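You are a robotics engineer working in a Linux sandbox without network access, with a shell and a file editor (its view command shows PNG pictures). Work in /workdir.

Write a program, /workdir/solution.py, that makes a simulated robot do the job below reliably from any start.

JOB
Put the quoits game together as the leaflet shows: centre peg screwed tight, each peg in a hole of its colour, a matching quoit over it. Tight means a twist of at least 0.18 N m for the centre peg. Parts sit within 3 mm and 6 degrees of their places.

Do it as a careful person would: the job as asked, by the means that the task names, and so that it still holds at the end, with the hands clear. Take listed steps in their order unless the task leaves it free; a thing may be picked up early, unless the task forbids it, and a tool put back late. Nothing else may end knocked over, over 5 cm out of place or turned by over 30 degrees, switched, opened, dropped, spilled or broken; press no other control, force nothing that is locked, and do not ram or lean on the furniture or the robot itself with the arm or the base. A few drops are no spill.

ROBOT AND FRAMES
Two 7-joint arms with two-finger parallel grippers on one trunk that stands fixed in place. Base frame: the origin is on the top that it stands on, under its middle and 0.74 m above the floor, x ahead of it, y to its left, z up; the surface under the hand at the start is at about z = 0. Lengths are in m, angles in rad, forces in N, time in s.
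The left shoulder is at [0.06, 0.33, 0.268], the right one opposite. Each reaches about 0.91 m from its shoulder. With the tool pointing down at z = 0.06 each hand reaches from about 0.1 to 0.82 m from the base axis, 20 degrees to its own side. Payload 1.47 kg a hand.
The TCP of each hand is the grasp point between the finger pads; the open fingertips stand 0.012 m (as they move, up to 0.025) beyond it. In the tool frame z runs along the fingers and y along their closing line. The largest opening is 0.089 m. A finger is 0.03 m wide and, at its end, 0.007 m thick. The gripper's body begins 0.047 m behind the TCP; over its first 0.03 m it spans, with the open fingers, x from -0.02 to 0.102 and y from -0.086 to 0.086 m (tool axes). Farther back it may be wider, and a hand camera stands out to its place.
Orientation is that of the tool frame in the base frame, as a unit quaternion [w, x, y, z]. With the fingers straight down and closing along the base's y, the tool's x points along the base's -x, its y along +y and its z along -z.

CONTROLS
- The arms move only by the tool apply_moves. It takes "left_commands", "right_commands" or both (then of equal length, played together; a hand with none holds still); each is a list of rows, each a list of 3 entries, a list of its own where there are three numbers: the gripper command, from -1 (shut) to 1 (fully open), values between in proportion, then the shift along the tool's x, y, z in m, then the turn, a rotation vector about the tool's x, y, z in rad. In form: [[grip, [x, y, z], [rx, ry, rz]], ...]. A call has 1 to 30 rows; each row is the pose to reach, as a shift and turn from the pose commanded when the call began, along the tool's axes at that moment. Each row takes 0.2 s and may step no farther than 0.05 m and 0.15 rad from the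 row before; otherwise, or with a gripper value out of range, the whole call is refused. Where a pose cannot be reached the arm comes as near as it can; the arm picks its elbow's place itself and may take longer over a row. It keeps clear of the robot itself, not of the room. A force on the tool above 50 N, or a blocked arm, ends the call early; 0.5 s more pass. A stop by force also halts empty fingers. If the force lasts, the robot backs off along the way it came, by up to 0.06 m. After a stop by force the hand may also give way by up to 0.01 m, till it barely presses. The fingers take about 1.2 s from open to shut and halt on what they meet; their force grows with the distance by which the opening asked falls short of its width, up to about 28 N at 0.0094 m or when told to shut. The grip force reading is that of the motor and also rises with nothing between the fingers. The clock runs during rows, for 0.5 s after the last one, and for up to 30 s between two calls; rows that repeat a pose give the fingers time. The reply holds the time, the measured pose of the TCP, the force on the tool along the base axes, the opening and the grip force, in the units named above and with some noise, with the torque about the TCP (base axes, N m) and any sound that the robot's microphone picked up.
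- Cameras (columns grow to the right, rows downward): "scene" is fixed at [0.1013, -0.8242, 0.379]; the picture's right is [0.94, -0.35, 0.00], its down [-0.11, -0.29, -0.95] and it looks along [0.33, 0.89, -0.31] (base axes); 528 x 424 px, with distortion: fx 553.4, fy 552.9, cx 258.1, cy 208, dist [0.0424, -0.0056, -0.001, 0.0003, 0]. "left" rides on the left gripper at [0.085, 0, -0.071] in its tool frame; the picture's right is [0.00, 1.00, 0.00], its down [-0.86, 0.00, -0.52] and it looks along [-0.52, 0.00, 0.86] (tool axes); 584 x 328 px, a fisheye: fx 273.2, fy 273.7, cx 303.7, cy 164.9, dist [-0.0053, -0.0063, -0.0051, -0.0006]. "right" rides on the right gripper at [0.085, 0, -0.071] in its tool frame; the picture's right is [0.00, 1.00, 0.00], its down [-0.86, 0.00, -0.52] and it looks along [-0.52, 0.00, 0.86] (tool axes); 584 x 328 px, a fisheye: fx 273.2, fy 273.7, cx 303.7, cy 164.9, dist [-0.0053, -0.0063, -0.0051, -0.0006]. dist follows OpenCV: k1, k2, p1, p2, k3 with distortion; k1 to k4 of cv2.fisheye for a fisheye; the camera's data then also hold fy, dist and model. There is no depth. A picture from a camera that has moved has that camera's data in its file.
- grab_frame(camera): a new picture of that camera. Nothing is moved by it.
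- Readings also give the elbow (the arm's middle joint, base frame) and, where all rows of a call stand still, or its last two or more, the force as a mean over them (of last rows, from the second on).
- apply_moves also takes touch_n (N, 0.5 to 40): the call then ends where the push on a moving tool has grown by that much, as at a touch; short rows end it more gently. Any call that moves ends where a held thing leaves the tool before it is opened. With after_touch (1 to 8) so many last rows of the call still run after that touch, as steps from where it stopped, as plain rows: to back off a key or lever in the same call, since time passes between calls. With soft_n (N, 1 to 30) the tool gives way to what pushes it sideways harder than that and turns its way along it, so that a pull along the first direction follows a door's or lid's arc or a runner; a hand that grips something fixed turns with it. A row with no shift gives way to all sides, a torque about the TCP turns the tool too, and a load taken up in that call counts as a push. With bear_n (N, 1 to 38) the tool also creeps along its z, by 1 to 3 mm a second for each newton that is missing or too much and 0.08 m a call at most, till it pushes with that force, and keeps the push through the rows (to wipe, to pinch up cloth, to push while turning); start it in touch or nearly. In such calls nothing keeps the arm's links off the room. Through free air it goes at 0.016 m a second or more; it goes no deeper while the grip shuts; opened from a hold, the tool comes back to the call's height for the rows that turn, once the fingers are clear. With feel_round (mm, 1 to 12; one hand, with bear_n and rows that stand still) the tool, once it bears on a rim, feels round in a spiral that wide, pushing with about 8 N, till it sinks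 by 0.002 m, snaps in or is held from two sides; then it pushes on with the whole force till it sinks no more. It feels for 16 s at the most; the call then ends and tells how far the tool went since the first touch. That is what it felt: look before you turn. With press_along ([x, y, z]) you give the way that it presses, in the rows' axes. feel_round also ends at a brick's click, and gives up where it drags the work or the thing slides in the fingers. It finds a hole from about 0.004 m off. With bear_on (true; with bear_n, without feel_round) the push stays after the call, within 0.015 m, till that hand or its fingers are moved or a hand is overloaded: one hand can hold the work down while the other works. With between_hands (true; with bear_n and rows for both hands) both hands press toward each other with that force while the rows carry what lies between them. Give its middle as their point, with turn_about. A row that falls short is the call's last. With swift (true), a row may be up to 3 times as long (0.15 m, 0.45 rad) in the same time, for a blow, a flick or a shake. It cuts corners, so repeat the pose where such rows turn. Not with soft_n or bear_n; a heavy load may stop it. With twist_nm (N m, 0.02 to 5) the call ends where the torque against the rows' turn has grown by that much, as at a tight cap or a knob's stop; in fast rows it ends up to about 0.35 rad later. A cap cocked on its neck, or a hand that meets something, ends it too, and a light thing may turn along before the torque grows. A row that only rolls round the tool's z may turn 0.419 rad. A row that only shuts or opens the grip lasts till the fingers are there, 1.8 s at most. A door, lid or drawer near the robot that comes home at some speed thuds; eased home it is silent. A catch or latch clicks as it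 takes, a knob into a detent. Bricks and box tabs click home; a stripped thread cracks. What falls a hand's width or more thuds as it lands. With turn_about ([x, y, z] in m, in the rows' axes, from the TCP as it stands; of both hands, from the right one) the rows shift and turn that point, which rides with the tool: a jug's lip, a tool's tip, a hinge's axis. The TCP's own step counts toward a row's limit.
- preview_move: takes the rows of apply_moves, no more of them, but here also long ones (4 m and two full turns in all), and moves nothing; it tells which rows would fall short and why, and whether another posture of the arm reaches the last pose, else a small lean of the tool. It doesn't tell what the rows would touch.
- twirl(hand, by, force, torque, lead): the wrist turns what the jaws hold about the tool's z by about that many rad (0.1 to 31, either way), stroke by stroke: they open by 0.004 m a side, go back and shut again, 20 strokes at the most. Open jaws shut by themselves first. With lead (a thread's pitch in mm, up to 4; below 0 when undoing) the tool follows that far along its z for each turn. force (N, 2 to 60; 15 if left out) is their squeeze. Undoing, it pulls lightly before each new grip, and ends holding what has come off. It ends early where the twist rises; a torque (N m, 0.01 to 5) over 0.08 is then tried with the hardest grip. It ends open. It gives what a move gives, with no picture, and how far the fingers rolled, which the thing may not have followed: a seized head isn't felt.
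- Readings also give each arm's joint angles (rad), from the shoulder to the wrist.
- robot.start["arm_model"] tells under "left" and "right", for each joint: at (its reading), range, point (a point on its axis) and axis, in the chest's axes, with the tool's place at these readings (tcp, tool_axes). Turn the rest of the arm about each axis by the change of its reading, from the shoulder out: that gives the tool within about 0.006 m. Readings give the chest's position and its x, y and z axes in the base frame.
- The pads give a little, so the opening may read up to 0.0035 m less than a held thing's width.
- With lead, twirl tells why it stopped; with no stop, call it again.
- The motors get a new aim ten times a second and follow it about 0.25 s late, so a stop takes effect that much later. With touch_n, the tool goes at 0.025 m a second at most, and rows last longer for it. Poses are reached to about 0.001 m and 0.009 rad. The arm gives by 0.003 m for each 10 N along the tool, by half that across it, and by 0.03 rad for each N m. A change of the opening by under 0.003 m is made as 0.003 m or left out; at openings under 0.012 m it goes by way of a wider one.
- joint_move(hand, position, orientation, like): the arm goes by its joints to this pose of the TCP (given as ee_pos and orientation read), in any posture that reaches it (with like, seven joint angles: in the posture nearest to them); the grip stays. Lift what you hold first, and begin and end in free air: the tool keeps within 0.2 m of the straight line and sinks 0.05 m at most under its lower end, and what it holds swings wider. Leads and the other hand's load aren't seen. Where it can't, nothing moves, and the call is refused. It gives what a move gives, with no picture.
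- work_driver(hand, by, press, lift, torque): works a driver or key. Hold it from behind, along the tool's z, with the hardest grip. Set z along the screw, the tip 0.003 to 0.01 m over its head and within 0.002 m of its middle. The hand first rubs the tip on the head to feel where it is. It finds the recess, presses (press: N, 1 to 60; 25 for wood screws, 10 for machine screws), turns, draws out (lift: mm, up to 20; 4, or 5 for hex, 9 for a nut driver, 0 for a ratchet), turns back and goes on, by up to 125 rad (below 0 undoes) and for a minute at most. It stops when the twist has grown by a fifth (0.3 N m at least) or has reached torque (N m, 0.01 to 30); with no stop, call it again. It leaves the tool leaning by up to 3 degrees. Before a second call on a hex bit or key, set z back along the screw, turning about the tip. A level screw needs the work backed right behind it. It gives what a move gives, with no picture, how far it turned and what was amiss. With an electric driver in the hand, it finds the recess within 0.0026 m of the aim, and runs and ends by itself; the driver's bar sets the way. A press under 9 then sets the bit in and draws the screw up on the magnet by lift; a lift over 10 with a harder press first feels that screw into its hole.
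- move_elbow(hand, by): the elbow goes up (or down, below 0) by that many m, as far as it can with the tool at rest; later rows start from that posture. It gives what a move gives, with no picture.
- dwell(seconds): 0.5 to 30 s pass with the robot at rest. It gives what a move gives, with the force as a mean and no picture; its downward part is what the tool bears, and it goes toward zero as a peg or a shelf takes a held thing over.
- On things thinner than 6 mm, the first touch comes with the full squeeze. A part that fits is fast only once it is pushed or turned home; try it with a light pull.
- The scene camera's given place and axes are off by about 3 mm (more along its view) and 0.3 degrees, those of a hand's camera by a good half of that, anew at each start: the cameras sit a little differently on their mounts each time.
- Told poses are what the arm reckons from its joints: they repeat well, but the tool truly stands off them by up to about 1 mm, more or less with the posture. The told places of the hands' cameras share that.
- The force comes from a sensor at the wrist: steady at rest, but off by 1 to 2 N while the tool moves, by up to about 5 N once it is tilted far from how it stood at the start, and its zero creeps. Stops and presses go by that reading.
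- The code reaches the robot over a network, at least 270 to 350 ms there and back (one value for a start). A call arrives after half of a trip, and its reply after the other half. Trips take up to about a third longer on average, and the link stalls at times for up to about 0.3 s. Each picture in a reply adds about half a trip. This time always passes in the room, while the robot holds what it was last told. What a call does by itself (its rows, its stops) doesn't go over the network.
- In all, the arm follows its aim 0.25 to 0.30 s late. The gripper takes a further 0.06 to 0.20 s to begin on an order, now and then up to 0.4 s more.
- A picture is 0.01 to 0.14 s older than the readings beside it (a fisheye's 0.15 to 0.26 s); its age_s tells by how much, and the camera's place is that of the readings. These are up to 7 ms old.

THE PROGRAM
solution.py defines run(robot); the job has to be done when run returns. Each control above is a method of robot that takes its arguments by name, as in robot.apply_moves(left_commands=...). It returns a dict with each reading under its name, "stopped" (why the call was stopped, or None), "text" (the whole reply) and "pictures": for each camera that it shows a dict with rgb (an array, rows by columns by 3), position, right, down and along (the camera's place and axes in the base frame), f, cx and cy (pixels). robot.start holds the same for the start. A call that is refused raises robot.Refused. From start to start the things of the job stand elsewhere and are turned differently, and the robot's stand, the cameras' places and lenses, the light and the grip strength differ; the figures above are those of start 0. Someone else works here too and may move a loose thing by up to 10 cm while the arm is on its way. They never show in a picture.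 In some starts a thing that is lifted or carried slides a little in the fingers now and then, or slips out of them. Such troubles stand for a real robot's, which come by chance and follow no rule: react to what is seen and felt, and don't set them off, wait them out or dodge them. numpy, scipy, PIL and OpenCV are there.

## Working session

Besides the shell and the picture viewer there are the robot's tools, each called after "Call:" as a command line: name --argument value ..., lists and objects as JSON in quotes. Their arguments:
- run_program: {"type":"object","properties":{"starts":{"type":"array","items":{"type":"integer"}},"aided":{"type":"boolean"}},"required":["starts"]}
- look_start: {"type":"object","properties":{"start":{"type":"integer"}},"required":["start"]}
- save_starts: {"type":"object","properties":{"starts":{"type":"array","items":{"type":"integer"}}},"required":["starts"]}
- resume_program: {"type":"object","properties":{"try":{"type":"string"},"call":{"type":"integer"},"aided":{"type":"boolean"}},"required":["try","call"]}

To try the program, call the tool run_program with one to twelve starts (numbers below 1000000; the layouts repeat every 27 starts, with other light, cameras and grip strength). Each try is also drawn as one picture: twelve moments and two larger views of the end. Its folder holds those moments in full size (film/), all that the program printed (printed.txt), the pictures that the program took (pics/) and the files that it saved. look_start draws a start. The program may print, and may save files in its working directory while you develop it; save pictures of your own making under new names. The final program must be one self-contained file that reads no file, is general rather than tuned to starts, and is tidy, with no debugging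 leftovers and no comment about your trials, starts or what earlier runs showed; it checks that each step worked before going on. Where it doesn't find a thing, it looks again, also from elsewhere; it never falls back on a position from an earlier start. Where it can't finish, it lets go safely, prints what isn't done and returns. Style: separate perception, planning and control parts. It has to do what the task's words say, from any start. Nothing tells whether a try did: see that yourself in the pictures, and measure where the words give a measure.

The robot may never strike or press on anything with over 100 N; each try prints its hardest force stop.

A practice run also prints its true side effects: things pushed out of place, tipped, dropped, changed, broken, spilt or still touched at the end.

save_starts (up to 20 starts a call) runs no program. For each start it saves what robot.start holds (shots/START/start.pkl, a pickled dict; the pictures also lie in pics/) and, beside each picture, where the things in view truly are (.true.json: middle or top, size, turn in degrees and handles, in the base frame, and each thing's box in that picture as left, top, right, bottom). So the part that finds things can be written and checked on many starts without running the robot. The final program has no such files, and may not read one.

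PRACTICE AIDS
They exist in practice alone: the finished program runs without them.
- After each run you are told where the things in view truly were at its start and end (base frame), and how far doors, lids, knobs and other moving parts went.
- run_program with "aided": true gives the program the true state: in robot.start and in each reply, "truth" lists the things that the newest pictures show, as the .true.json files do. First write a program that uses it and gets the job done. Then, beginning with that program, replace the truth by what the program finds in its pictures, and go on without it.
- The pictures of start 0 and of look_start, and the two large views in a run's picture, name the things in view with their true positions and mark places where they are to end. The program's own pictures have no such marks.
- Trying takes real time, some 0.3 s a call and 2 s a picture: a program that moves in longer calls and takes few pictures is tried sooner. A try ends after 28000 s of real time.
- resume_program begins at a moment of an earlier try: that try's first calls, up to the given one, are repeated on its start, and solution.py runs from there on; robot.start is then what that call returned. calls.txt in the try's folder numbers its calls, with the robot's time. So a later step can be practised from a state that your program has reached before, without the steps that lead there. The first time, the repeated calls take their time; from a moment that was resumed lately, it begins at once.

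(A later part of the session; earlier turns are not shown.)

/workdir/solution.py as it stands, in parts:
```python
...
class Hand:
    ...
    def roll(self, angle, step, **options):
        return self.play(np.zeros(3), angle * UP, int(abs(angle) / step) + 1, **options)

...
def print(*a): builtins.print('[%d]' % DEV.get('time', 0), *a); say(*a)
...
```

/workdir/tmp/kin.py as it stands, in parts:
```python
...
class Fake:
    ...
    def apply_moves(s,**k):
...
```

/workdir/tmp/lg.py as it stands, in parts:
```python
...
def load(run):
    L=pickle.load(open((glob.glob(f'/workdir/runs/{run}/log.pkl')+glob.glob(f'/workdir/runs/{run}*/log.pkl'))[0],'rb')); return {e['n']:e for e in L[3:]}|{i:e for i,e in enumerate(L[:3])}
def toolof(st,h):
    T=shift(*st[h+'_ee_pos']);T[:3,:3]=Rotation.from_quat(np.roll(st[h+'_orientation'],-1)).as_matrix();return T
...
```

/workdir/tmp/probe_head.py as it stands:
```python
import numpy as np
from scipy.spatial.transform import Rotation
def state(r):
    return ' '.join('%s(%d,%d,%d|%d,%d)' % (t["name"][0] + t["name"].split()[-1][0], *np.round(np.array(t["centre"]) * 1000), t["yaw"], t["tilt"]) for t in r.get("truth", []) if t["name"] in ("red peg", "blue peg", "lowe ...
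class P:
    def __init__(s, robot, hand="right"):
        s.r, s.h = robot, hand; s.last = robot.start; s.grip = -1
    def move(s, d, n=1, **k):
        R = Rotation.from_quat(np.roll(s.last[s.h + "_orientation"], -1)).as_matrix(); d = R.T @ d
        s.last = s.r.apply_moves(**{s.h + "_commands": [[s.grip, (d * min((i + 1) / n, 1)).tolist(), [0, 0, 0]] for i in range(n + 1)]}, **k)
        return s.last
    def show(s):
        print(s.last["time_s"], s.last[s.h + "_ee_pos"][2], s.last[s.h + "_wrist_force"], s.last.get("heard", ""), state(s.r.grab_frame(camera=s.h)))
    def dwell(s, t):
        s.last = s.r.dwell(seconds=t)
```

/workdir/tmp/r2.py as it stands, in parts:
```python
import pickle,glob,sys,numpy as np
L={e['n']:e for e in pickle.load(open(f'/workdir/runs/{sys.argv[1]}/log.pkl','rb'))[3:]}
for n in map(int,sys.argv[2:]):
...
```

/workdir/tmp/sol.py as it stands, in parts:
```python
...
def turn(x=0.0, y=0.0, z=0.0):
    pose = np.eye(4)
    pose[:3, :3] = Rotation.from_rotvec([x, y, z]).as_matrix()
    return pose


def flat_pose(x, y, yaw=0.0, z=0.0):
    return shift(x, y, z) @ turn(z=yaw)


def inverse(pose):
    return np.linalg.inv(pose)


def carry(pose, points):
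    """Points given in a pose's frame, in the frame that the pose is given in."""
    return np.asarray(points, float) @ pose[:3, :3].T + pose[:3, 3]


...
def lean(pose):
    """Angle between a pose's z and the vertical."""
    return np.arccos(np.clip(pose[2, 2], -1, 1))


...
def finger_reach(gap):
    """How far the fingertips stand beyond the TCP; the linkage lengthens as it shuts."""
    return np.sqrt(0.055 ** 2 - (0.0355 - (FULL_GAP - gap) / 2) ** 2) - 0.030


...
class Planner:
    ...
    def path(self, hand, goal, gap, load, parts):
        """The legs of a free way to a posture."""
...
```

```bash
cd /workdir; sed -n 258,272p runs/026_start102/calls.txt | cut -c1-330; for r in 023_start99 024_start99 025_start99; do echo == $r; tail -22 runs/$r/solution.py | cut -c1-200; cut -c1-200 runs/$r/printed.txt | head -16; done
```

```text
258 555.0 s apply_moves
259 557.0 s joint_move
260 559.5 s joint_move
261 560.7 s joint_move
262 560.9 s grab_frame
263 562.8 s apply_moves
264 567.6 s apply_moves
265 567.9 s grab_frame
266 570.0 s apply_moves
267 572.2 s apply_moves
268 572.5 s grab_frame
269 574.4 s apply_moves
270 575.6 s apply_moves
271 577.5 s apply_moves
272 577.8 s grab_frame
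== 023_start99
import numpy as np
from scipy.spatial.transform import Rotation
def show(tag, r):
    T = r.get("truth", [])
    print(tag, r.get("right_ee_pos"), r.get("right_wrist_force"), r.get("right_moment"), r.get("right_finger_gap"), (r.get("stopped") or "")[:20], r.get("heard", ""),
          [(t["name"][:6], *np.round(np.array(t["centre"]) * 1000).astype(int).tolist(), int(t["yaw"]), int(t["tilt"])) for t in T if "peg" in t["name"] and "holder" not in t["name"] or "lower" in t["
def run(robot):
    s = robot.start
    show("start", s)
    R = Rotation.from_quat(np.roll(s["right_orientation"], -1)).as_matrix()
    show("pic", robot.grab_frame(camera="right"))
    robot.grab_frame(camera="scene")
    down = R.T @ [0, 0, -0.001]
    for k in range(7):
        show("move", robot.apply_moves(right_commands=[[-1, down.tolist(), [0, 0, 0]]] * 2))
        show("pic", robot.grab_frame(camera="right"))
    robot.grab_frame(camera="scene")
start [0.3707, 0.1717, 0.0532] [-0.9, -0.1, -1.3] [-0.08, -0.19, 0.11] 0.0133   [('lower ', 503, 224, 16, 18, 0), ('blue p', 536, 121, 53, 171, 0), ('red pe', 401, 191, 53, 170, 0), ('red pe', 607, 25
pic None None None None   [('lower ', 503, 224, 16, 18, 0), ('blue p', 536, 121, 53, 171, 0), ('red pe', 401, 191, 53, 170, 0), ('red pe', 607, 257, 53, -160, 0), ('blue p', 470, 327, 53, -159, 0), ('
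move [0.3709, 0.1716, 0.0523] [-1.3, 0.0, -1.3] [-0.09, -0.23, 0.13] 0.0129   [('lower ', 503, 224, 16, 18, 0), ('blue p', 536, 121, 53, 171, 0), ('red pe', 401, 191, 53, 170, 0), ('red pe', 607, 257,
pic None None None None   [('lower ', 503, 224, 16, 18, 0), ('blue p', 536, 121, 53, 171, 0), ('red pe', 401, 191, 53, 170, 0), ('red pe', 607, 257, 53, -160, 0), ('blue p', 470, 327, 53, -159, 0), ('
move [0.3707, 0.1721, 0.0517] [-0.9, 0.0, -1.2] [-0.09, -0.19, 0.1] 0.0133   [('lower ', 503, 224, 16, 18, 0), ('blue p', 536, 121, 53, 171, 0), ('red pe', 401, 191, 53, 170, 0), ('red pe', 606, 257, 
pic None None None None   [('lower ', 503, 224, 16, 18, 0), ('blue p', 536, 121, 53, 171, 0), ('red pe', 401, 191, 53, 170, 0), ('red pe', 606, 257, 53, -160, 0), ('blue p', 470, 327, 53, -159, 0), ('
move [0.3708, 0.1722, 0.0508] [-0.7, 0.0, -1.5] [-0.12, -0.19, 0.07] 0.0133   [('lower ', 503, 224, 16, 18, 0), ('blue p', 536, 121, 53, 171, 0), ('red pe', 401, 191, 53, 170, 0), ('red pe', 606, 257,
pic None None None None   [('lower ', 503, 224, 16, 18, 0), ('blue p', 536, 121, 53, 171, 0), ('red pe', 401, 191, 53, 170, 0), ('red pe', 606, 257, 53, -160, 0), ('blue p', 470, 327, 53, -159, 0), ('
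move [0.3707, 0.1727, 0.0505] [-1.3, -0.2, 0.6] [-0.03, -0.18, 0.12] 0.0133   [('lower ', 503, 224, 16, 18, 0), ('blue p', 536, 121, 53, 171, 0), ('red pe', 401, 191, 53, 170, 0), ('red pe', 606, 257,
pic None None None None   [('lower ', 503, 224, 16, 18, 0), ('blue p', 536, 121, 53, 171, 0), ('red pe', 401, 191, 53, 170, 0), ('red pe', 606, 257, 53, -160, 0), ('blue p', 470, 327, 53, -159, 0), ('
move [0.3707, 0.1727, 0.0505] [-1.4, -0.5, 2.1] [-0.05, -0.17, 0.1] 0.0133   [('lower ', 503, 224, 16, 18, 0), ('blue p', 536, 121, 53, 171, 0), ('red pe', 401, 191, 53, 170, 0), ('red pe', 606, 257, 
pic None None None None   [('lower ', 503, 224, 16, 18, 0), ('blue p', 536, 121, 53, 171, 0), ('red pe', 401, 191, 53, 170, 0), ('red pe', 606, 257, 53, -160, 0), ('blue p', 470, 327, 53, -159, 0), ('
move [0.3707, 0.1727, 0.0505] [-2.0, -1.3, 3.9] [0.01, -0.15, 0.12] 0.0133   [('lower ', 503, 224, 16, 18, 0), ('blue p', 536, 121, 53, 171, 0), ('red pe', 401, 191, 53, 170, 0), ('red pe', 606, 257, 
pic None None None None   [('lower ', 503, 224, 16, 18, 0), ('blue p', 536, 121, 53, 171, 0), ('red pe', 401, 191, 53, 170, 0), ('red pe', 606, 257, 53, -160, 0), ('blue p', 470, 327, 53, -159, 0), ('
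move [0.3705, 0.1727, 0.0504] [-2.4, -1.9, 5.4] [-0.09, -0.16, 0.1] 0.0133   [('lower ', 503, 224, 16, 18, 0), ('blue p', 536, 121, 53, 171, 0), ('red pe', 401, 191, 53, 170, 0), ('red pe', 606, 257, 
pic None None None None   [('lower ', 503, 224, 16, 18, 0), ('blue p', 536, 121, 53, 171, 0), ('red pe', 401, 192, 53, 170, 0), ('red pe', 606, 257, 53, -160, 0), ('blue p', 470, 327, 53, -159, 0), ('
== 024_start99
import numpy as np
from scipy.spatial.transform import Rotation
def show(tag, r):
    T = r.get("truth", [])
    print(tag, r.get("time_s"), r.get("right_ee_pos"), r.get("right_wrist_force"), (r.get("stopped") or "")[:40], r.get("heard", ""),
          "" if tag != "pic" else [(*np.round(np.array(t["centre"]) * 1000).astype(int).tolist(), int(t["yaw"]), int(t["tilt"])) for t in T if "peg" in t["name"] and "holder" not in t["name"] or "lowe
def run(robot):
    s = robot.start
    show("start", s)
    print(s["text"][:900])
    for k in range(4):
        show("pic", robot.grab_frame(camera="right"))
        robot.grab_frame(camera="scene")
        show("dwell", robot.dwell(seconds=0.5))
start 554.2 [0.3703, 0.1728, 0.0506] [-0.9, 0.1, -1.2] stopped in row 6 (right hand): the force  
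time_s: 554.2
left_ee_pos: [0.2907, 0.2461, 0.6266]
left_orientation: [0.02, 0.978, -0.171, 0.118]
left_wrist_force: [-0.2, -0.6, 0.2]
left_moment: [0.07, 0.0, 0.03]
left_finger_gap: 0.0324
left_grip_force: 0.1
left_joint angles: [0.323, -0.449, 0.012, 1.253, 0.007, 2.098, -0.009]
left_elbow: [-0.016, 0.3551, 0.5551]
right_ee_pos: [0.3703, 0.1728, 0.0506]
right_orientation: [0.152, 0.846, -0.329, 0.392]
right_wrist_force: [-0.9, 0.1, -1.2]
right_moment: [-0.11, -0.21, 0.1]
right_finger_gap: 0.0133
right_grip_force: 28.0
== 025_start99
    return [(*np.round(np.array(t["centre"]) * 1000).astype(int).tolist(), int(t["yaw"]), int(t["tilt"])) for t in r.get("truth", []) if t["name"] in ("red peg", "blue peg", "lower bar")]
def run(robot):
    s = robot.start
    R = Rotation.from_quat(np.roll(s["right_orientation"], -1)).as_matrix()
    home = np.array(s["right_ee_pos"]); pos = home
    first = state(robot.grab_frame(camera="right")); rng = np.random.default_rng(SEED)
    def go(target, n, **k):
        d = R.T @ (target - pos)
        return robot.apply_moves(right_commands=[[-1, (d * min((i + 1) / n, 1)).tolist(), [0, 0, 0]] for i in range(n + 1)], **k)
    out = []
    for k in range(N):
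        off = np.r_[rng.normal(0, 0.0005, 2), 0]
        r = go(home + off - [0, 0, 0.011], int(0.011 / STEP) + 1, touch_n=TOUCH); pos = np.array(r["right_ee_pos"])
        out.append("%.1f" % r["right_wrist_force"][2])
        r = go(home + off, 1); pos = np.array(r["right_ee_pos"])
        if k % 3 == 2 or r.get("heard"):
            now = state(robot.grab_frame(camera="right"))
            if now != first:
                print(k, now); 
                if max(t[4] for t in now) > 20: break
                first = now
    print("touches", k + 1, " ".join(out))
2 [(504, 224, 16, 18, 0), (536, 122, 53, 171, 0), (401, 192, 53, 170, 0), (606, 257, 53, -160, 0), (470, 327, 53, -159, 0)]
8 [(504, 224, 16, 18, 0), (536, 122, 53, 171, 0), (401, 192, 53, 171, 0), (606, 257, 53, -160, 0), (470, 327, 53, -159, 0)]
14 [(504, 224, 16, 18, 0), (536, 122, 53, 171, 0), (401, 192, 53, 171, 0), (606, 257, 53, -160, 0), (471, 327, 53, -159, 0)]
touches 45 0.0 -0.7 -0.7 -0.5 -0.2 -0.5 -0.5 -0.6 -0.4 -0.9 -0.8 -0.6 -0.6 -0.6 -0.7 -0.5 -0.4 -1.4 -1.0 -0.9 0.0 -0.8 -0.6 -0.8 -0.5 -0.3 -0.4 -0.4 -0.6 -0.5 -0.8 -0.5 -0.6 -0.4 -0.2 -0.9 -0.6 -0.2 -
```

```bash
cd /workdir; cat tmp/probe_head.py > solution.py; cat >> solution.py <<'E'
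def st(r):
    return [(np.array(t["centre"]), t["yaw"], t["tilt"]) for t in r["truth"] if t["name"] in ("red peg", "blue peg", "lower bar")]
def diff(a, b):
    out = []
    for c, y, t in a:
        o = min(b, key=lambda x: np.linalg.norm(x[0] - c))
        out.append((round(1000 * np.linalg.norm(o[0] - c)), abs((o[1] - y + 180) % 360 - 180)))
    return np.max(out, axis=0)
def run(robot):
    p = P(robot); rng = np.random.default_rng(3)
    p.dwell(0.5)
    home = np.array(p.last["right_ee_pos"])
    def to(target, n, **k): return p.move(target - np.array(p.last["right_ee_pos"]), n, **k)
    before = st(robot.grab_frame(camera="right")); log = []
    for k in range(60):
        off = np.r_[rng.normal(0, 0.0004, 2), 0]
        to(home + off - [0, 0, 0.008], 3, touch_n=6.0)
        to(home + off - [0, 0, 0.020], 11, touch_n=2.5)
        z = p.last["right_ee_pos"][2]
        to(home, 1); p.dwell(30)
        now = st(robot.grab_frame(camera="right")); d = diff(before, now); before = now
        log.append("%d/%d" % tuple(d))
        if d[0] > 20: break
    print(z, " ".join(log))
E
```

```text
(no output)
```

Call:
resume_program --try "026_start102" --call 265 --aided true

```text
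start 102: the program ran to its end; ended at 606 s after 7 calls; force stops 0; side effects: quoit ring red is still touched; picture: runs/030_start102/film.png
truly, at the start (base frame, m): lower bar middle [0.3, 0.02, 0.016], turned -92.0 degrees; upper bar middle [0.189, 0.266, 0.01], turned 96.0 degrees; blue peg middle [0.372, 0.402, 0.055], turned -100.0 degrees; blue quoit middle [0.413, -0.134, 0.007], turned 6.0 degrees; red peg middle [0.363, 0.353, 0.055], turned -100.0 degrees; red quoit middle [0.345, -0.402, 0.007], turned -68.0 degrees; red peg middle [0.354, 0.304, 0.055], turned -100.0 degrees; red quoit middle [0.431, 0.051, 0.007], turned -90.0 degrees; blue peg middle [0.345, 0.255, 0.055], turned -100.0 degrees; blue quoit middle [0.193, -0.192, 0.007], turned -138.0 degrees; centre peg middle [0.456, 0.216, 0.014], turned -116.0 degrees; leaflet middle [0.624, 0.081, 0.133], turned -90.0 degrees; peg holder middle [0.358, 0.328, 0.011], turned -100.0 degrees
truly, at the end (base frame, m): lower bar middle [0.299, -0.012, 0.016], turned -99.0 degrees; upper bar middle [0.299, -0.012, 0.01], turned -9.0 degrees; blue peg middle [0.18, -0.04, 0.021], turned 147.0 degrees; blue quoit middle [0.413, -0.134, 0.007], turned 6.0 degrees; red peg middle [0.322, -0.191, 0.009], turned -31.0 degrees; red peg middle [0.286, 0.114, 0.045], turned 113.0 degrees; red quoit middle [0.301, 0.113, 0.04], turned -74.0 degrees; blue peg middle [0.405, -0.028, 0.053], turned 163.0 degrees; blue quoit middle [0.193, -0.192, 0.007], turned -138.0 degrees; centre peg middle [0.299, -0.012, 0.079], turned -84.0 degrees; peg holder middle [0.358, 0.328, 0.011], turned -101.0 degrees; leaflet middle [0.624, 0.081, 0.133], turned -90.0 degrees
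0.0496 99/99
```

```bash
cd /workdir; cat tmp/probe_head.py > solution.py; cat >> solution.py <<'E'
def run(robot):
    p = P(robot)
    p.dwell(0.5); p.show()
    home = np.array(p.last["right_ee_pos"])
    def to(target, n, **k): return p.move(target - np.array(p.last["right_ee_pos"]), n, **k)
    p.dwell(10); p.show()
    for z in (0.004, 0.008, 0.010, 0.011, 0.012, 0.013, 0.014, 0.015):
        to(home - [0, 0, z], 1); p.dwell(2); p.show()
E
```

```text
(no output)
```

Call:
resume_program --try "026_start102" --call 265 --aided true

```text
start 102: the program ran to its end; ended at 617 s after 28 calls; force stops 0; side effects: quoit ring red is still touched; picture: runs/031_start102/film.png
truly, at the start (base frame, m): lower bar middle [0.3, 0.02, 0.016], turned -92.0 degrees; upper bar middle [0.189, 0.266, 0.01], turned 96.0 degrees; blue peg middle [0.372, 0.402, 0.055], turned -100.0 degrees; blue quoit middle [0.413, -0.134, 0.007], turned 6.0 degrees; red peg middle [0.363, 0.353, 0.055], turned -100.0 degrees; red quoit middle [0.345, -0.402, 0.007], turned -68.0 degrees; red peg middle [0.354, 0.304, 0.055], turned -100.0 degrees; red quoit middle [0.431, 0.051, 0.007], turned -90.0 degrees; blue peg middle [0.345, 0.255, 0.055], turned -100.0 degrees; blue quoit middle [0.193, -0.192, 0.007], turned -138.0 degrees; centre peg middle [0.456, 0.216, 0.014], turned -116.0 degrees; leaflet middle [0.624, 0.081, 0.133], turned -90.0 degrees; peg holder middle [0.358, 0.328, 0.011], turned -100.0 degrees
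truly, at the end (base frame, m): lower bar middle [0.305, -0.004, 0.016], turned -88.0 degrees; upper bar middle [0.304, -0.004, 0.01], turned 2.0 degrees; blue peg middle [0.197, -0.008, 0.053], turned 138.0 degrees; blue quoit middle [0.413, -0.134, 0.007], turned 6.0 degrees; red peg middle [0.217, -0.113, 0.009], turned -67.0 degrees; red peg middle [0.301, 0.104, 0.053], turned -133.0 degrees; red quoit middle [0.301, 0.114, 0.027], turned -74.0 degrees; blue peg middle [0.419, -0.075, 0.009], turned 54.0 degrees; blue quoit middle [0.193, -0.192, 0.007], turned -138.0 degrees; centre peg middle [0.305, -0.004, 0.079], turned -73.0 degrees; peg holder middle [0.358, 0.328, 0.011], turned -101.0 degrees; leaflet middle [0.624, 0.081, 0.133], turned -90.0 degrees
569.3 0.0622 [-0.2, 0.0, -0.3]  lb(304,5,16|-88,0) ub(304,5,10|3,0) bp(197,0,53|168,0) rp(300,113,53|-148,0) bp(412,10,53|-119,0) cp(304,5,79|-73,0)
580.5 0.0622 [-0.2, 0.1, -0.3]  lb(304,5,16|-88,0) ub(304,5,10|3,0) bp(197,0,53|168,0) rp(300,113,53|-148,0) bp(412,10,53|-119,0) cp(304,5,79|-73,0)
585.0 0.0581 [-0.1, 0.0, -0.3]  lb(304,5,16|-88,0) ub(304,5,10|3,0) bp(197,0,53|168,0) rp(300,113,53|-148,0) bp(412,10,53|-119,0) cp(304,5,79|-73,0)
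589.5 0.0546 [-0.2, -0.1, -0.5]  lb(304,5,16|-88,0) ub(304,5,10|3,0) bp(197,0,53|168,0) rp(300,113,53|-148,0) bp(412,10,53|-119,0) cp(304,5,79|-73,0)
594.0 0.0516 [-0.5, -0.1, -0.8]  lb(304,5,16|-88,0) ub(304,5,10|3,0) bp(197,0,53|168,0) rp(300,113,53|-148,0) bp(412,10,53|-119,0) cp(304,5,79|-73,0)
598.5 0.0516 [-0.2, -0.2, -0.5]  lb(304,5,16|-88,0) ub(304,5,10|3,0) bp(197,0,53|168,0) rp(300,113,53|-148,0) bp(412,10,53|-119,0) cp(304,5,79|-73,0)
602.9 0.0504 [-0.6, -0.4, -0.5]  lb(304,5,16|-88,0) ub(304,5,10|3,0) bp(197,0,53|168,0) rp(300,113,53|-148,0) bp(412,10,53|-119,0) cp(304,5,79|-73,0)
607.4 0.0496 [0.1, 0.4, 1.1]  lb(305,4,16|-87,0) ub(305,4,10|3,0) bp(197,-2,53|168,0) rp(300,112,53|-148,0) bp(412,10,53|-118,0) cp(305,4,79|-72,0)
611.9 0.0473 [-0.6, -0.2, -0.4]  lb(305,-4,16|-88,0) ub(304,-4,10|2,0) bp(197,-8,53|138,1) rp(217,-113,9|-67,90) rp(300,104,53|-133,1) bp(419,-75,9|54,90) cp(305,-4,79|-73,0)
616.3 0.0474 [-0.5, -0.3, -0.2]  lb(305,-4,16|-88,0) ub(304,-4,10|2,0) bp(197,-8,53|138,0) rp(217,-113,9|-67,90) rp(301,104,53|-133,0) bp(419,-75,9|54,90) cp(305,-4,79|-73,0)
```

```bash
cd /workdir/tmp; cat > f1.py <<'E'
from c6 import *
import os,re
rows=[]
for run in sorted(glob.glob('/workdir/runs/0[12]*_start*')):
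    name=os.path.basename(run)
    if int(name[:3])<16 or not os.path.exists(run+'/log.pkl'): continue
    try: L=pickle.load(open(run+'/log.pkl','rb'))
    except Exception: continue
    last=None
    for i,e in enumerate(L):
        if not e['parts'] or e['grip'] is None: continue
        held=[p for p in e['parts'] if p[3]]
        if not held or held[0][0]!='quoit': last=None; continue
        T=toolof(e['st'],e['camera']); Q=T@e['grip']
        if not (0.012<Q[2,3]<0.024) or last: continue
        last=1
        col=held[0][1]
        bar=[t for t in e['truth'] if t['name']==('lower bar' if col=='red' else 'upper bar')]
        tq=[t for t in e['truth'] if t['name']==col+' quoit' and np.hypot(*(np.array(t['centre'][:2])-Q[:2,3]))<.02]
        if not bar or not tq: continue
        B=flat_pose(*bar[0]['centre'][:2],np.radians(bar[0]['yaw']))
        if carry(inverse(B),Q[:3,3])[0]<0: B=B@turn(z=np.pi)
        tip=finger_reach(e['st'][e['camera']+'_finger_gap'])
        c=carry(inverse(B)@T,[-0.015,0,tip]); q=carry(inverse(B),tq[0]['centre'])
        ang=np.degrees(np.arctan2(c[1]-q[1],c[0]-q[0]))
        prev=L[i-1]; pb=[t for t in prev['truth'] if t['name']==bar[0]['name']]
        jump=1000*np.linalg.norm(np.subtract(pb[0]['centre'],bar[0]['centre'])) if pb else -1
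        rows.append((name,e['n'],col,e['camera'],ang,1000*c[2],1000*q[2],tq[0]['tilt'],jump,np.degrees(np.pi-lean(T)),e['st'][e['camera']+'_finger_gap']*1000))
pickle.dump(rows,open('f1.pkl','wb'))
for r in sorted(rows,key=lambda r:abs(r[4])):
    if r[8]>1.5 or r[6]>28.4: print('%s p%d %s %s ang %.0f tipz %.1f qz %.1f tilt %d jump %.1f pitch %.0f gap %.1f'%r)
print(len(rows), np.histogram([abs(r[4]) for r in rows],np.arange(0,181,15))[0])
E
python3 f1.py; ls ../runs/031_start102/pics
```

```text
016_start35 p77 blue left ang 1 tipz 25.4 qz 29.0 tilt 5 jump 0.0 pitch 50 gap 13.1
026_start102 p54 red right ang 2 tipz 22.0 qz 28.0 tilt 1 jump 7.8 pitch 50 gap 12.5
022_start83 p58 red right ang 3 tipz 21.1 qz 31.0 tilt 6 jump 0.0 pitch 50 gap 14.9
026_start108 p74 blue right ang 4 tipz 21.0 qz 31.0 tilt 9 jump 0.0 pitch 50 gap 14.4
029_start120 p59 blue right ang -4 tipz 20.9 qz 31.0 tilt 8 jump 1.0 pitch 50 gap 13.2
026_start107 p59 blue left ang -4 tipz 20.9 qz 31.0 tilt 7 jump 0.0 pitch 50 gap 14.4
026_start104 p54 blue left ang -5 tipz 21.0 qz 31.0 tilt 8 jump 0.0 pitch 50 gap 14.5
026_start108 p81 blue right ang 6 tipz 21.9 qz 30.0 tilt 6 jump 0.0 pitch 50 gap 13.7
016_start37 p55 red right ang -7 tipz 23.9 qz 29.0 tilt 2 jump 2.0 pitch 50 gap 12.4
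019_start54 p52 blue right ang 12 tipz 21.9 qz 29.0 tilt 5 jump 0.0 pitch 49 gap 13.3
019_start53 p50 blue left ang 12 tipz 21.2 qz 30.0 tilt 7 jump 0.0 pitch 50 gap 14.0
022_start93 p69 red right ang -13 tipz 22.3 qz 29.0 tilt 3 jump 0.0 pitch 50 gap 14.4
022_start99 p75 blue right ang -27 tipz 24.8 qz 35.0 tilt 9 jump 0.0 pitch 50 gap 14.0
022_start99 p57 red right ang 38 tipz 23.0 qz 28.0 tilt 2 jump 7.6 pitch 50 gap 13.3
018_start46 p67 blue right ang -75 tipz 22.3 qz 29.0 tilt 5 jump 0.0 pitch 49 gap 13.7
019_start34 p68 blue left ang 76 tipz 21.7 qz 29.0 tilt 4 jump 0.0 pitch 50 gap 14.3
026_start115 p72 blue left ang 78 tipz 21.6 qz 29.0 tilt 4 jump 0.0 pitch 50 gap 13.6
018_start34 p76 blue left ang 80 tipz 21.6 qz 29.0 tilt 5 jump 0.0 pitch 50 gap 14.3
018_start46 p51 blue right ang 80 tipz 21.2 qz 29.0 tilt 5 jump 0.0 pitch 50 gap 14.5
022_start92 p56 blue left ang -90 tipz 23.1 qz 30.0 tilt 6 jump 0.0 pitch 51 gap 13.3
026_start106 p53 blue left ang 92 tipz 22.0 qz 29.0 tilt 5 jump 0.0 pitch 51 gap 12.8
026_start107 p75 red right ang -110 tipz 24.1 qz 30.0 tilt 4 jump 0.0 pitch 50 gap 13.7
016_start31 p68 blue right ang 120 tipz 23.1 qz 29.0 tilt 4 jump 0.0 pitch 50 gap 13.0
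016_start40 p83 red left ang -135 tipz 24.8 qz 29.0 tilt 4 jump 0.0 pitch 50 gap 13.7
018_start50 p57 red left ang -136 tipz 23.3 qz 29.0 tilt 3 jump 0.0 pitch 50 gap 12.8
022_start99 p84 blue left ang -137 tipz 23.4 qz 32.0 tilt 12 jump 0.0 pitch 51 gap 13.3
022_start100 p63 red right ang 138 tipz 24.7 qz 30.0 tilt 4 jump 0.0 pitch 50 gap 13.7
022_start99 p69 blue left ang -140 tipz 25.3 qz 30.0 tilt 3 jump 0.0 pitch 50 gap 12.9
018_start50 p72 red left ang -165 tipz 25.7 qz 29.0 tilt 3 jump 0.0 pitch 50 gap 13.2
019_start64 p67 blue left ang -177 tipz 26.2 qz 29.0 tilt 5 jump 0.0 pitch 50 gap 12.0
029_start126 p59 red right ang -179 tipz 25.1 qz 29.0 tilt 5 jump 0.0 pitch 50 gap 12.8
244 [29 40 11  5  8  8  8 14 18 22 21 60]
310_right.json
310_right.png
312_right.json
312_right.png
314_right.json
314_right.png
317_right.json
317_right.png
320_right.json
320_right.png
323_right.json
323_right.png
327_right.json
327_right.png
330_right.json
330_right.png
333_right.json
333_right.png
336_right.json
336_right.png
339_right.json
339_right.png
```

```bash
cd /workdir; cat >> tmp/probe_head.py <<'E'
    def tool(s):
        return Rotation.from_quat(np.roll(s.last[s.h + "_orientation"], -1)).as_matrix(), np.array(s.last[s.h + "_ee_pos"])
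    def goto(s, R1, p1, n, **k):
        R, p = s.tool(); d = R.T @ (p1 - p); w = Rotation.from_matrix(R.T @ R1).as_rotvec()
        s.last = s.r.apply_moves(**{s.h + "_commands": [[s.grip, (d * min((i + 1) / n, 1)).tolist(), (w * min((i + 1) / n, 1)).tolist()] for i in range(n + 1)]}, **k)
    def brief(s, tag=""):
        T = s.r.grab_frame(camera=s.h)["truth"]
        q = min([t for t in T if "quoit" in t["name"]], key=lambda t: np.linalg.norm(np.array(t["centre"]) - s.last[s.h + "_ee_pos"]))
        print(tag, s.last[s.h + "_ee_pos"][2], s.last[s.h + "_wrist_force"], s.last.get("heard", ""), 'Q', q["centre"], q["tilt"], state({"truth": [t for t in T if t["name"] in ("lower bar", "red peg")]}))
        return max(t["tilt"] for t in T if t["name"] in ("red peg", "blue peg")) > 5
E
cat tmp/probe_head.py > solution.py; cat >> solution.py <<'E'
def run(robot):
    p = P(robot)
    p.dwell(0.5); p.brief()
    R0, home = p.tool(); c = np.array([0.3004, 0.113, 0])
    for deg in (-50, -25, 0, 0):
        Z = Rotation.from_euler("z", deg, degrees=True).as_matrix()
        R, h = Z @ R0, c + Z @ (home - c)
        p.goto(R, h + [0, 0, 0.0], 14); p.goto(R, h - [0, 0, 0.008], 3, touch_n=6.0)
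        p.goto(R, h - [0, 0, 0.02], 11, touch_n=2.5); p.dwell(3)
        if p.brief(deg): break
        p.goto(R, h, 1)
E
```

```text
(no output)
```

Call:
resume_program --try "026_start102" --call 265 --aided true

```text
start 102: the program ran to its end; ended at 608 s after 19 calls; force stops 0; side effects: quoit peg red on the floor; quoit ring red is still touched; picture: runs/032_start102/film.png
truly, at the start (base frame, m): lower bar middle [0.3, 0.02, 0.016], turned -92.0 degrees; upper bar middle [0.189, 0.266, 0.01], turned 96.0 degrees; blue peg middle [0.372, 0.402, 0.055], turned -100.0 degrees; blue quoit middle [0.413, -0.134, 0.007], turned 6.0 degrees; red peg middle [0.363, 0.353, 0.055], turned -100.0 degrees; red quoit middle [0.345, -0.402, 0.007], turned -68.0 degrees; red peg middle [0.354, 0.304, 0.055], turned -100.0 degrees; red quoit middle [0.431, 0.051, 0.007], turned -90.0 degrees; blue peg middle [0.345, 0.255, 0.055], turned -100.0 degrees; blue quoit middle [0.193, -0.192, 0.007], turned -138.0 degrees; centre peg middle [0.456, 0.216, 0.014], turned -116.0 degrees; leaflet middle [0.624, 0.081, 0.133], turned -90.0 degrees; peg holder middle [0.358, 0.328, 0.011], turned -100.0 degrees
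truly, at the end (base frame, m): lower bar middle [0.321, -0.004, 0.016], turned -80.0 degrees; upper bar middle [0.321, -0.004, 0.01], turned 9.0 degrees; blue peg middle [0.261, -0.077, 0.017], turned 161.0 degrees; blue quoit middle [0.413, -0.134, 0.007], turned 6.0 degrees; red peg middle [0.303, 0.102, 0.053], turned -95.0 degrees; red quoit middle [0.3, 0.114, 0.029], turned -75.0 degrees; blue peg middle [0.428, 0.014, 0.053], turned -96.0 degrees; blue quoit middle [0.193, -0.192, 0.007], turned -138.0 degrees; centre peg middle [0.321, -0.004, 0.079], turned -66.0 degrees; peg holder middle [0.358, 0.328, 0.011], turned -101.0 degrees; leaflet middle [0.624, 0.081, 0.133], turned -90.0 degrees
 0.0622 [-0.2, 0.1, -0.5]  Q [0.3, 0.114, 0.04] 0 lb(304,5,16|-88,0) rp(300,113,53|-148,0)
-50 0.0497 [0.2, 0.2, 0.5]  Q [0.3, 0.113, 0.027] 1 lb(304,5,16|-88,0) rp(300,113,53|-148,0)
-25 0.0495 [-0.4, -0.3, -0.6]  Q [0.301, 0.114, 0.027] 1 lb(305,5,16|-88,0) rp(300,112,53|-148,0)
0 0.0494 [-0.6, -0.2, -0.4] thud, thud, thud, thud Q [0.3, 0.114, 0.029] 3 lb(321,-4,16|-80,0) rp(303,102,53|-95,0)
```

```bash
cd /workdir; for r in 123 127; do grep -B9 -A1 "cannot be brought" runs/029_start$r/diag.txt | cut -c1-170; done; grep -c "cannot be brought" runs/02[269]*/diag.txt | grep -v ":0"; cat tmp/kin.py; python3 - <<'E'
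import pickle
rows=pickle.load(open('/workdir/tmp/f1.pkl','rb'))
for r in rows:
    if r[0].startswith('029') or 'start39' in r[0]: print('%s p%d %s %s ang %.0f tipz %.1f qz %.1f tilt %d jump %.1f pitch %.0f gap %.1f'%r)
E
```

```text
[ 586 p52 c269]   seat True [0.6,-1.4,0.0]y0.0 [490.4, 606.0]
[ 586 p52 c269]   seated blue peg 1.00 off [-0.0, -0.0] lean 0.4 [0.1,-2.3,-0.0]
[ 586 p52 c269] TAKE red quoit left cost 3.0 at [ 0.262 -0.107  0.01 ] tilt 50 q [ 0.6  0.7  0.4  1.5  0.4  1.6 -2.3]
[ 606 p53 c275]   track rq[1.6,0.6,0.0] bq[1.3,0.7,0.0] bq[5.0,-3.0,0.0] rq[0.7,0.8,0.0]
[ 618 p53 c279]   took True 0.0141 27.8
[ 618 p53 c279]  BRING [[0.35, 0.544], [0.429, 0.745]]
[ 632 p54 c286]   in hand 0.57 moved [-2.4, 3.0, 0.0] [0.2,1.3,1.1]t4/0.2
[ 632 p54 c286]   track ub[0.3,0.4,0.0]y0.1
[ 632 p54 c286]   seat True [0.8,1.2,0.0]y-0.4 [429.1, 747.8]
[ 632 p54 c286] Trouble: the red quoit cannot be brought to its place
[ 632 p54 c286] PUT BACK
[ 495 p49 c231]   seat True [-0.7,0.9,0.0]y0.1 [458.1, -64.6]
[ 495 p49 c231]   seated blue peg 0.96 off [-0.0, -0.0] lean 0.3 [-0.8,1.2,-0.0]
[ 495 p49 c231] TAKE blue quoit right cost 3.2 at [ 0.473 -0.708  0.01 ] tilt 50 q [-1.3  0.9  0.4  1.2  0.5  1.5 -2.1]
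[ 523 p50 c240]   track rq[1.3,-2.5,-0.0] bq[0.3,-1.4,0.0]
[ 536 p50 c244]   took True 0.014 28.1
[ 536 p50 c244]  BRING [[0.458, -0.065], [0.347, 0.12]]
[ 542 p51 c248]   in hand 0.63 moved [1.0, -3.6, 0.0] [0.9,-0.5,-0.3]t3/0.2
[ 542 p51 c248]   track h[0.2,-0.8,-0.0]y0.1 lb[0.6,-0.9,0.0]y-0.1
[ 542 p51 c248]   seat True [0.3,-0.6,0.0]y0.3 [459.4, -65.9]
[ 542 p51 c248] Trouble: the blue quoit cannot be brought to its place
[ 542 p51 c248] PUT BACK
runs/022_start95/diag.txt:1
runs/026_start112/diag.txt:2
runs/029_start122/diag.txt:2
runs/029_start123/diag.txt:1
runs/029_start127/diag.txt:1
# kinematic dry run of the whole job with perfect perception
import os; os.environ['OMP_NUM_THREADS']='1'; os.environ['OPENBLAS_NUM_THREADS']='1'
import sys,pickle,time,json,glob,traceback; sys.path.insert(0,'/workdir/tmp'); os.chdir('/workdir')
import sol; from sol import *
from layouts import truth
np.set_printoptions(suppress=True, linewidth=200, legacy='1.25')
def tpart(t):
    n=t['name'];c=np.array(t['centre']);yaw=np.radians(t['yaw'])
    if 'bar' in n: return Part('bar','red' if 'lower' in n else 'blue',flat_pose(c[0],c[1],yaw))
    if 'quoit' in n: return Part('quoit',n.split()[0],shift(c[0],c[1]))
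    if 'holder' in n: return Part('holder','brown',flat_pose(c[0],c[1],yaw))
    if n=='leaflet': return None
    p=Part('centre peg','yellow',shift()) if 'centre' in n else Part('peg',n.split()[0],shift())
    return p.at(lying_pose(p,c[0],c[1],yaw) if t['tilt']>60 else shift(c[0],c[1],c[2]-p.rod[1]/2))
def setup(k):
    st=pickle.load(open(f'shots/{k}/start.pkl','rb')); T=truth(k)
    parts=[p for p in map(tpart,T) if p]
    if not any(p.kind=='holder' for p in parts):
        P=np.array([p.middle for p in parts if p.kind=='peg']); d=P[0]-P[1]; parts.append(Part('holder','brown',flat_pose(*P.mean(0)[:2],np.arctan2(d[1],d[0]))))
    rooms=pickle.load(open('tmp/rooms.pkl','rb')) if os.path.exists('tmp/rooms.pkl') else {}
    if k in rooms: room=Room(*rooms[k])
    else:
        t=[t for t in T if t['name']=='leaflet'][0]; yaw=np.radians(t['yaw'])
        if np.array([-np.sin(yaw),np.cos(yaw)])@(np.array(t['centre'][:2])-np.mean([p.middle[:2] for p in parts],0))<0: yaw+=np.pi
        leaf=flat_pose(*t['centre'][:2],yaw); ty=np.round(yaw/(np.pi/4))*np.pi/4
        room=Room(flat_pose(*t['centre'][:2],ty)@shift(0,.11-.407),np.array([.62,.407]),leaf)
    return st,room,parts
class Fake:
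    class Refused(Exception): pass
    def __init__(s,st):
        s.start=st; s.arms={h:Arm(st,h) for h in HANDS}; s.q={h:np.array(st[h+'_joint angles']) for h in HANDS}; s.gap={h:FULL_GAP for h in HANDS}; s.job=None; s.legs=0; s.travel=0; s.strokes=0; s.worst=1
    def reply(s,stopped=None):
        r={'stopped':stopped}
        for h in HANDS:
            T=s.arms[h].tool(s.q[h])[0]
            r.update({h+'_ee_pos':T[:3,3],h+'_orientation':np.roll(Rotation.from_matrix(T[:3,:3]).as_quat(),1),h+'_joint angles':s.q[h].copy(),h+'_finger_gap':s.gap[h],h+'_grip_force':25,h+'_moment':[0,0,0]})
        return r
    def dwell(s,seconds): return s.reply()
    def joint_move(s,hand,position,orientation,like):
        s.legs+=1; s.travel+=np.abs(np.array(like)-s.q[hand]).max(); s.q[hand]=np.array(like); return s.reply()
    def apply_moves(s,**k):
        stopped=None
        for h in HANDS:
            rows=k.get(h+'_commands')
            if not rows: continue
            T0=s.arms[h].tool(s.q[h])[0]; w=s.job and s.job.worker
            g=rows[-1][0]; s.gap[h]=(g+1)/2*FULL_GAP if g>-1 else s.closing
            for _,d,r in rows:
                T=T0@shift(*d)@turn(*r)
                if w and s.job.scene.held and 'touch_n' in k and T[2,3]<T0[2,3]:
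                    z=(T@w.grip)[2,3]
                    if z<s.floor: T=shift(z=s.floor-z)@T; stopped='touch'
                (q,),miss=s.arms[h].follow(s.q[h],T); s.q[h]=q
                if miss[0]>.002: print('   !! row falls short',h,miss.round(3)); break
                if stopped: break
            if w:
                if not s.arms[h].within_limits(s.q[h],0): print('   !! limit',h,s.q[h].round(2))
                room=w.planner.space(h,[],s.q[other_hand(h)]).room(s.q[h],hand_balls(s.gap[h]))[0]
                if room<-.003: print('   !! room',h,room.round(3))
            if 'twist_nm' in k and w: s.strokes+=1; stopped='twist' if s.strokes>2 else None
        return s.reply(stopped)
class FV:
    def __init__(s,eye): s.eye=eye
V='-v' in sys.argv
def dry(k,jitter=None):
    st,room,parts=setup(k); R=Fake(st)
    def survey(body):
        sc=Scene(room); body.look_round()
        for p in parts:
            q=[q for q in sc.missing if (q.kind,q.colour)==(p.kind,p.colour)]
            if q: q[0].pose=p.pose; sc.missing.remove(q[0]); sc.parts.append(q[0])
        return sc,[]
    sol.survey=survey; sol.in_plain_view=lambda v,p:True
    Body.view=lambda s,c,p=None:FV(carry(s.hands[c].pose,EYE))
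    Scene.track=lambda s,v,w=None:list(s.parts); Scene.sees_seat=lambda s,v,seat:True; Scene.measure_seat=lambda s,v,seat:True
    def mg(s,v): s.scene.held.pose=s.hand.pose@s.grip; return True
    Worker.measure_grip=mg; Body.refine_mount=lambda *a:None; FV.without=lambda s,p:s; FV.given=np.eye(4); sol.presence=lambda v,p:1.0; Worker.tighten=lambda s:.28
    def confirm(s,seat,v): seat.part.pose=seat.pose; return True
    Worker.confirm=confirm
    log=[]
    def take(s,p,r): R.closing=WIDTH[p.kind]; log.append(''.join(w[0] for w in p.name.split())+':'+r.hand[0]+'%.0f'%np.degrees(np.pi-lean(r.contact))); V and print(log[-1],p.middle.round(3)); return O['take'](s,p,r)
    def bring(s,seats): R.floor=seats[0].pose[2,3]+.004*(seats[0].name=='centre peg' and bool(seats[0].bar)); log[-1]+='*'*(not seats[0].bar); return O['bring'](s,seats)
    def screw(s): R.closing=.026; return O['screw_tight'](s)
    Worker.take,Worker.bring,Worker.screw_tight=take,bring,screw
    t=time.process_time(); job=Job(R); R.job=job
    if job.scene.missing and set(job.scene.missing)-{job.scene.holder}: print(k,'incomplete truth',[p.name for p in job.scene.missing]); return
    job.work()
    try: job.withdraw()
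    except Trouble as e: print('withdraw',e)
    print(k,'cpu %.0f legs %d travel %.0f'%(time.process_time()-t,R.legs,R.travel),'parks',[len(job.planner.parks[h]) for h in HANDS],'site',None if job.site is None else job.site[:2,3].round(2),' '.join(log),'UNDONE '+str(job.undone()) if job.undone() else 'ok',flush=True)
_fp=sol.find_path
STAT={}
def fp(space,*a):
    t=time.process_time(); r=_fp(space,*a); k=(type(space).__name__,bool(r)); c=STAT.setdefault(k,[0,0]); c[0]+=1; c[1]+=time.process_time()-t; return r
sol.find_path=fp
O={n:getattr(Worker,n) for n in ('take','bring','screw_tight')}
if __name__=='__main__':
    for k in [int(a) for a in sys.argv[1:] if a!='-v']:
        try: dry(k)
        except Exception: print(k,traceback.format_exc())
    print(STAT)
018_start39 p53 blue right ang -175 tipz 22.9 qz 28.0 tilt 2 jump 0.0 pitch 50 gap 14.0
018_start39 p58 red right ang -10 tipz 22.2 qz 28.0 tilt 3 jump 0.0 pitch 50 gap 13.6
018_start39 p63 blue left ang 26 tipz 22.1 qz 28.0 tilt 1 jump 0.0 pitch 50 gap 13.2
018_start39 p70 red left ang -169 tipz 23.1 qz 27.0 tilt 0 jump 0.0 pitch 50 gap 12.0
018_start39 p77 blue right ang -174 tipz 22.5 qz 28.0 tilt 1 jump 0.0 pitch 49 gap 13.6
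029_start116 p59 blue right ang -49 tipz 23.3 qz 28.0 tilt 1 jump 0.0 pitch 50 gap 14.0
029_start118 p62 red right ang -3 tipz 22.2 qz 28.0 tilt 2 jump 0.0 pitch 50 gap 14.4
029_start119 p51 red right ang -110 tipz 22.2 qz 28.0 tilt 1 jump 0.0 pitch 50 gap 12.9
029_start120 p59 blue right ang -4 tipz 20.9 qz 31.0 tilt 8 jump 1.0 pitch 50 gap 13.2
029_start121 p57 blue left ang 137 tipz 22.7 qz 27.0 tilt 1 jump 0.0 pitch 50 gap 12.9
029_start122 p63 blue left ang 178 tipz 22.9 qz 27.0 tilt 0 jump 0.0 pitch 50 gap 11.9
029_start123 p64 red left ang 154 tipz 22.8 qz 27.0 tilt 0 jump 0.0 pitch 50 gap 11.8
029_start124 p53 blue left ang 60 tipz 23.0 qz 28.0 tilt 1 jump 0.0 pitch 50 gap 13.3
029_start125 p52 red left ang 139 tipz 22.5 qz 27.0 tilt 0 jump 0.0 pitch 50 gap 11.9
029_start126 p59 red right ang -179 tipz 25.1 qz 29.0 tilt 5 jump 0.0 pitch 50 gap 12.8
029_start127 p57 blue left ang -154 tipz 22.5 qz 28.0 tilt 2 jump 0.0 pitch 50 gap 14.0
```

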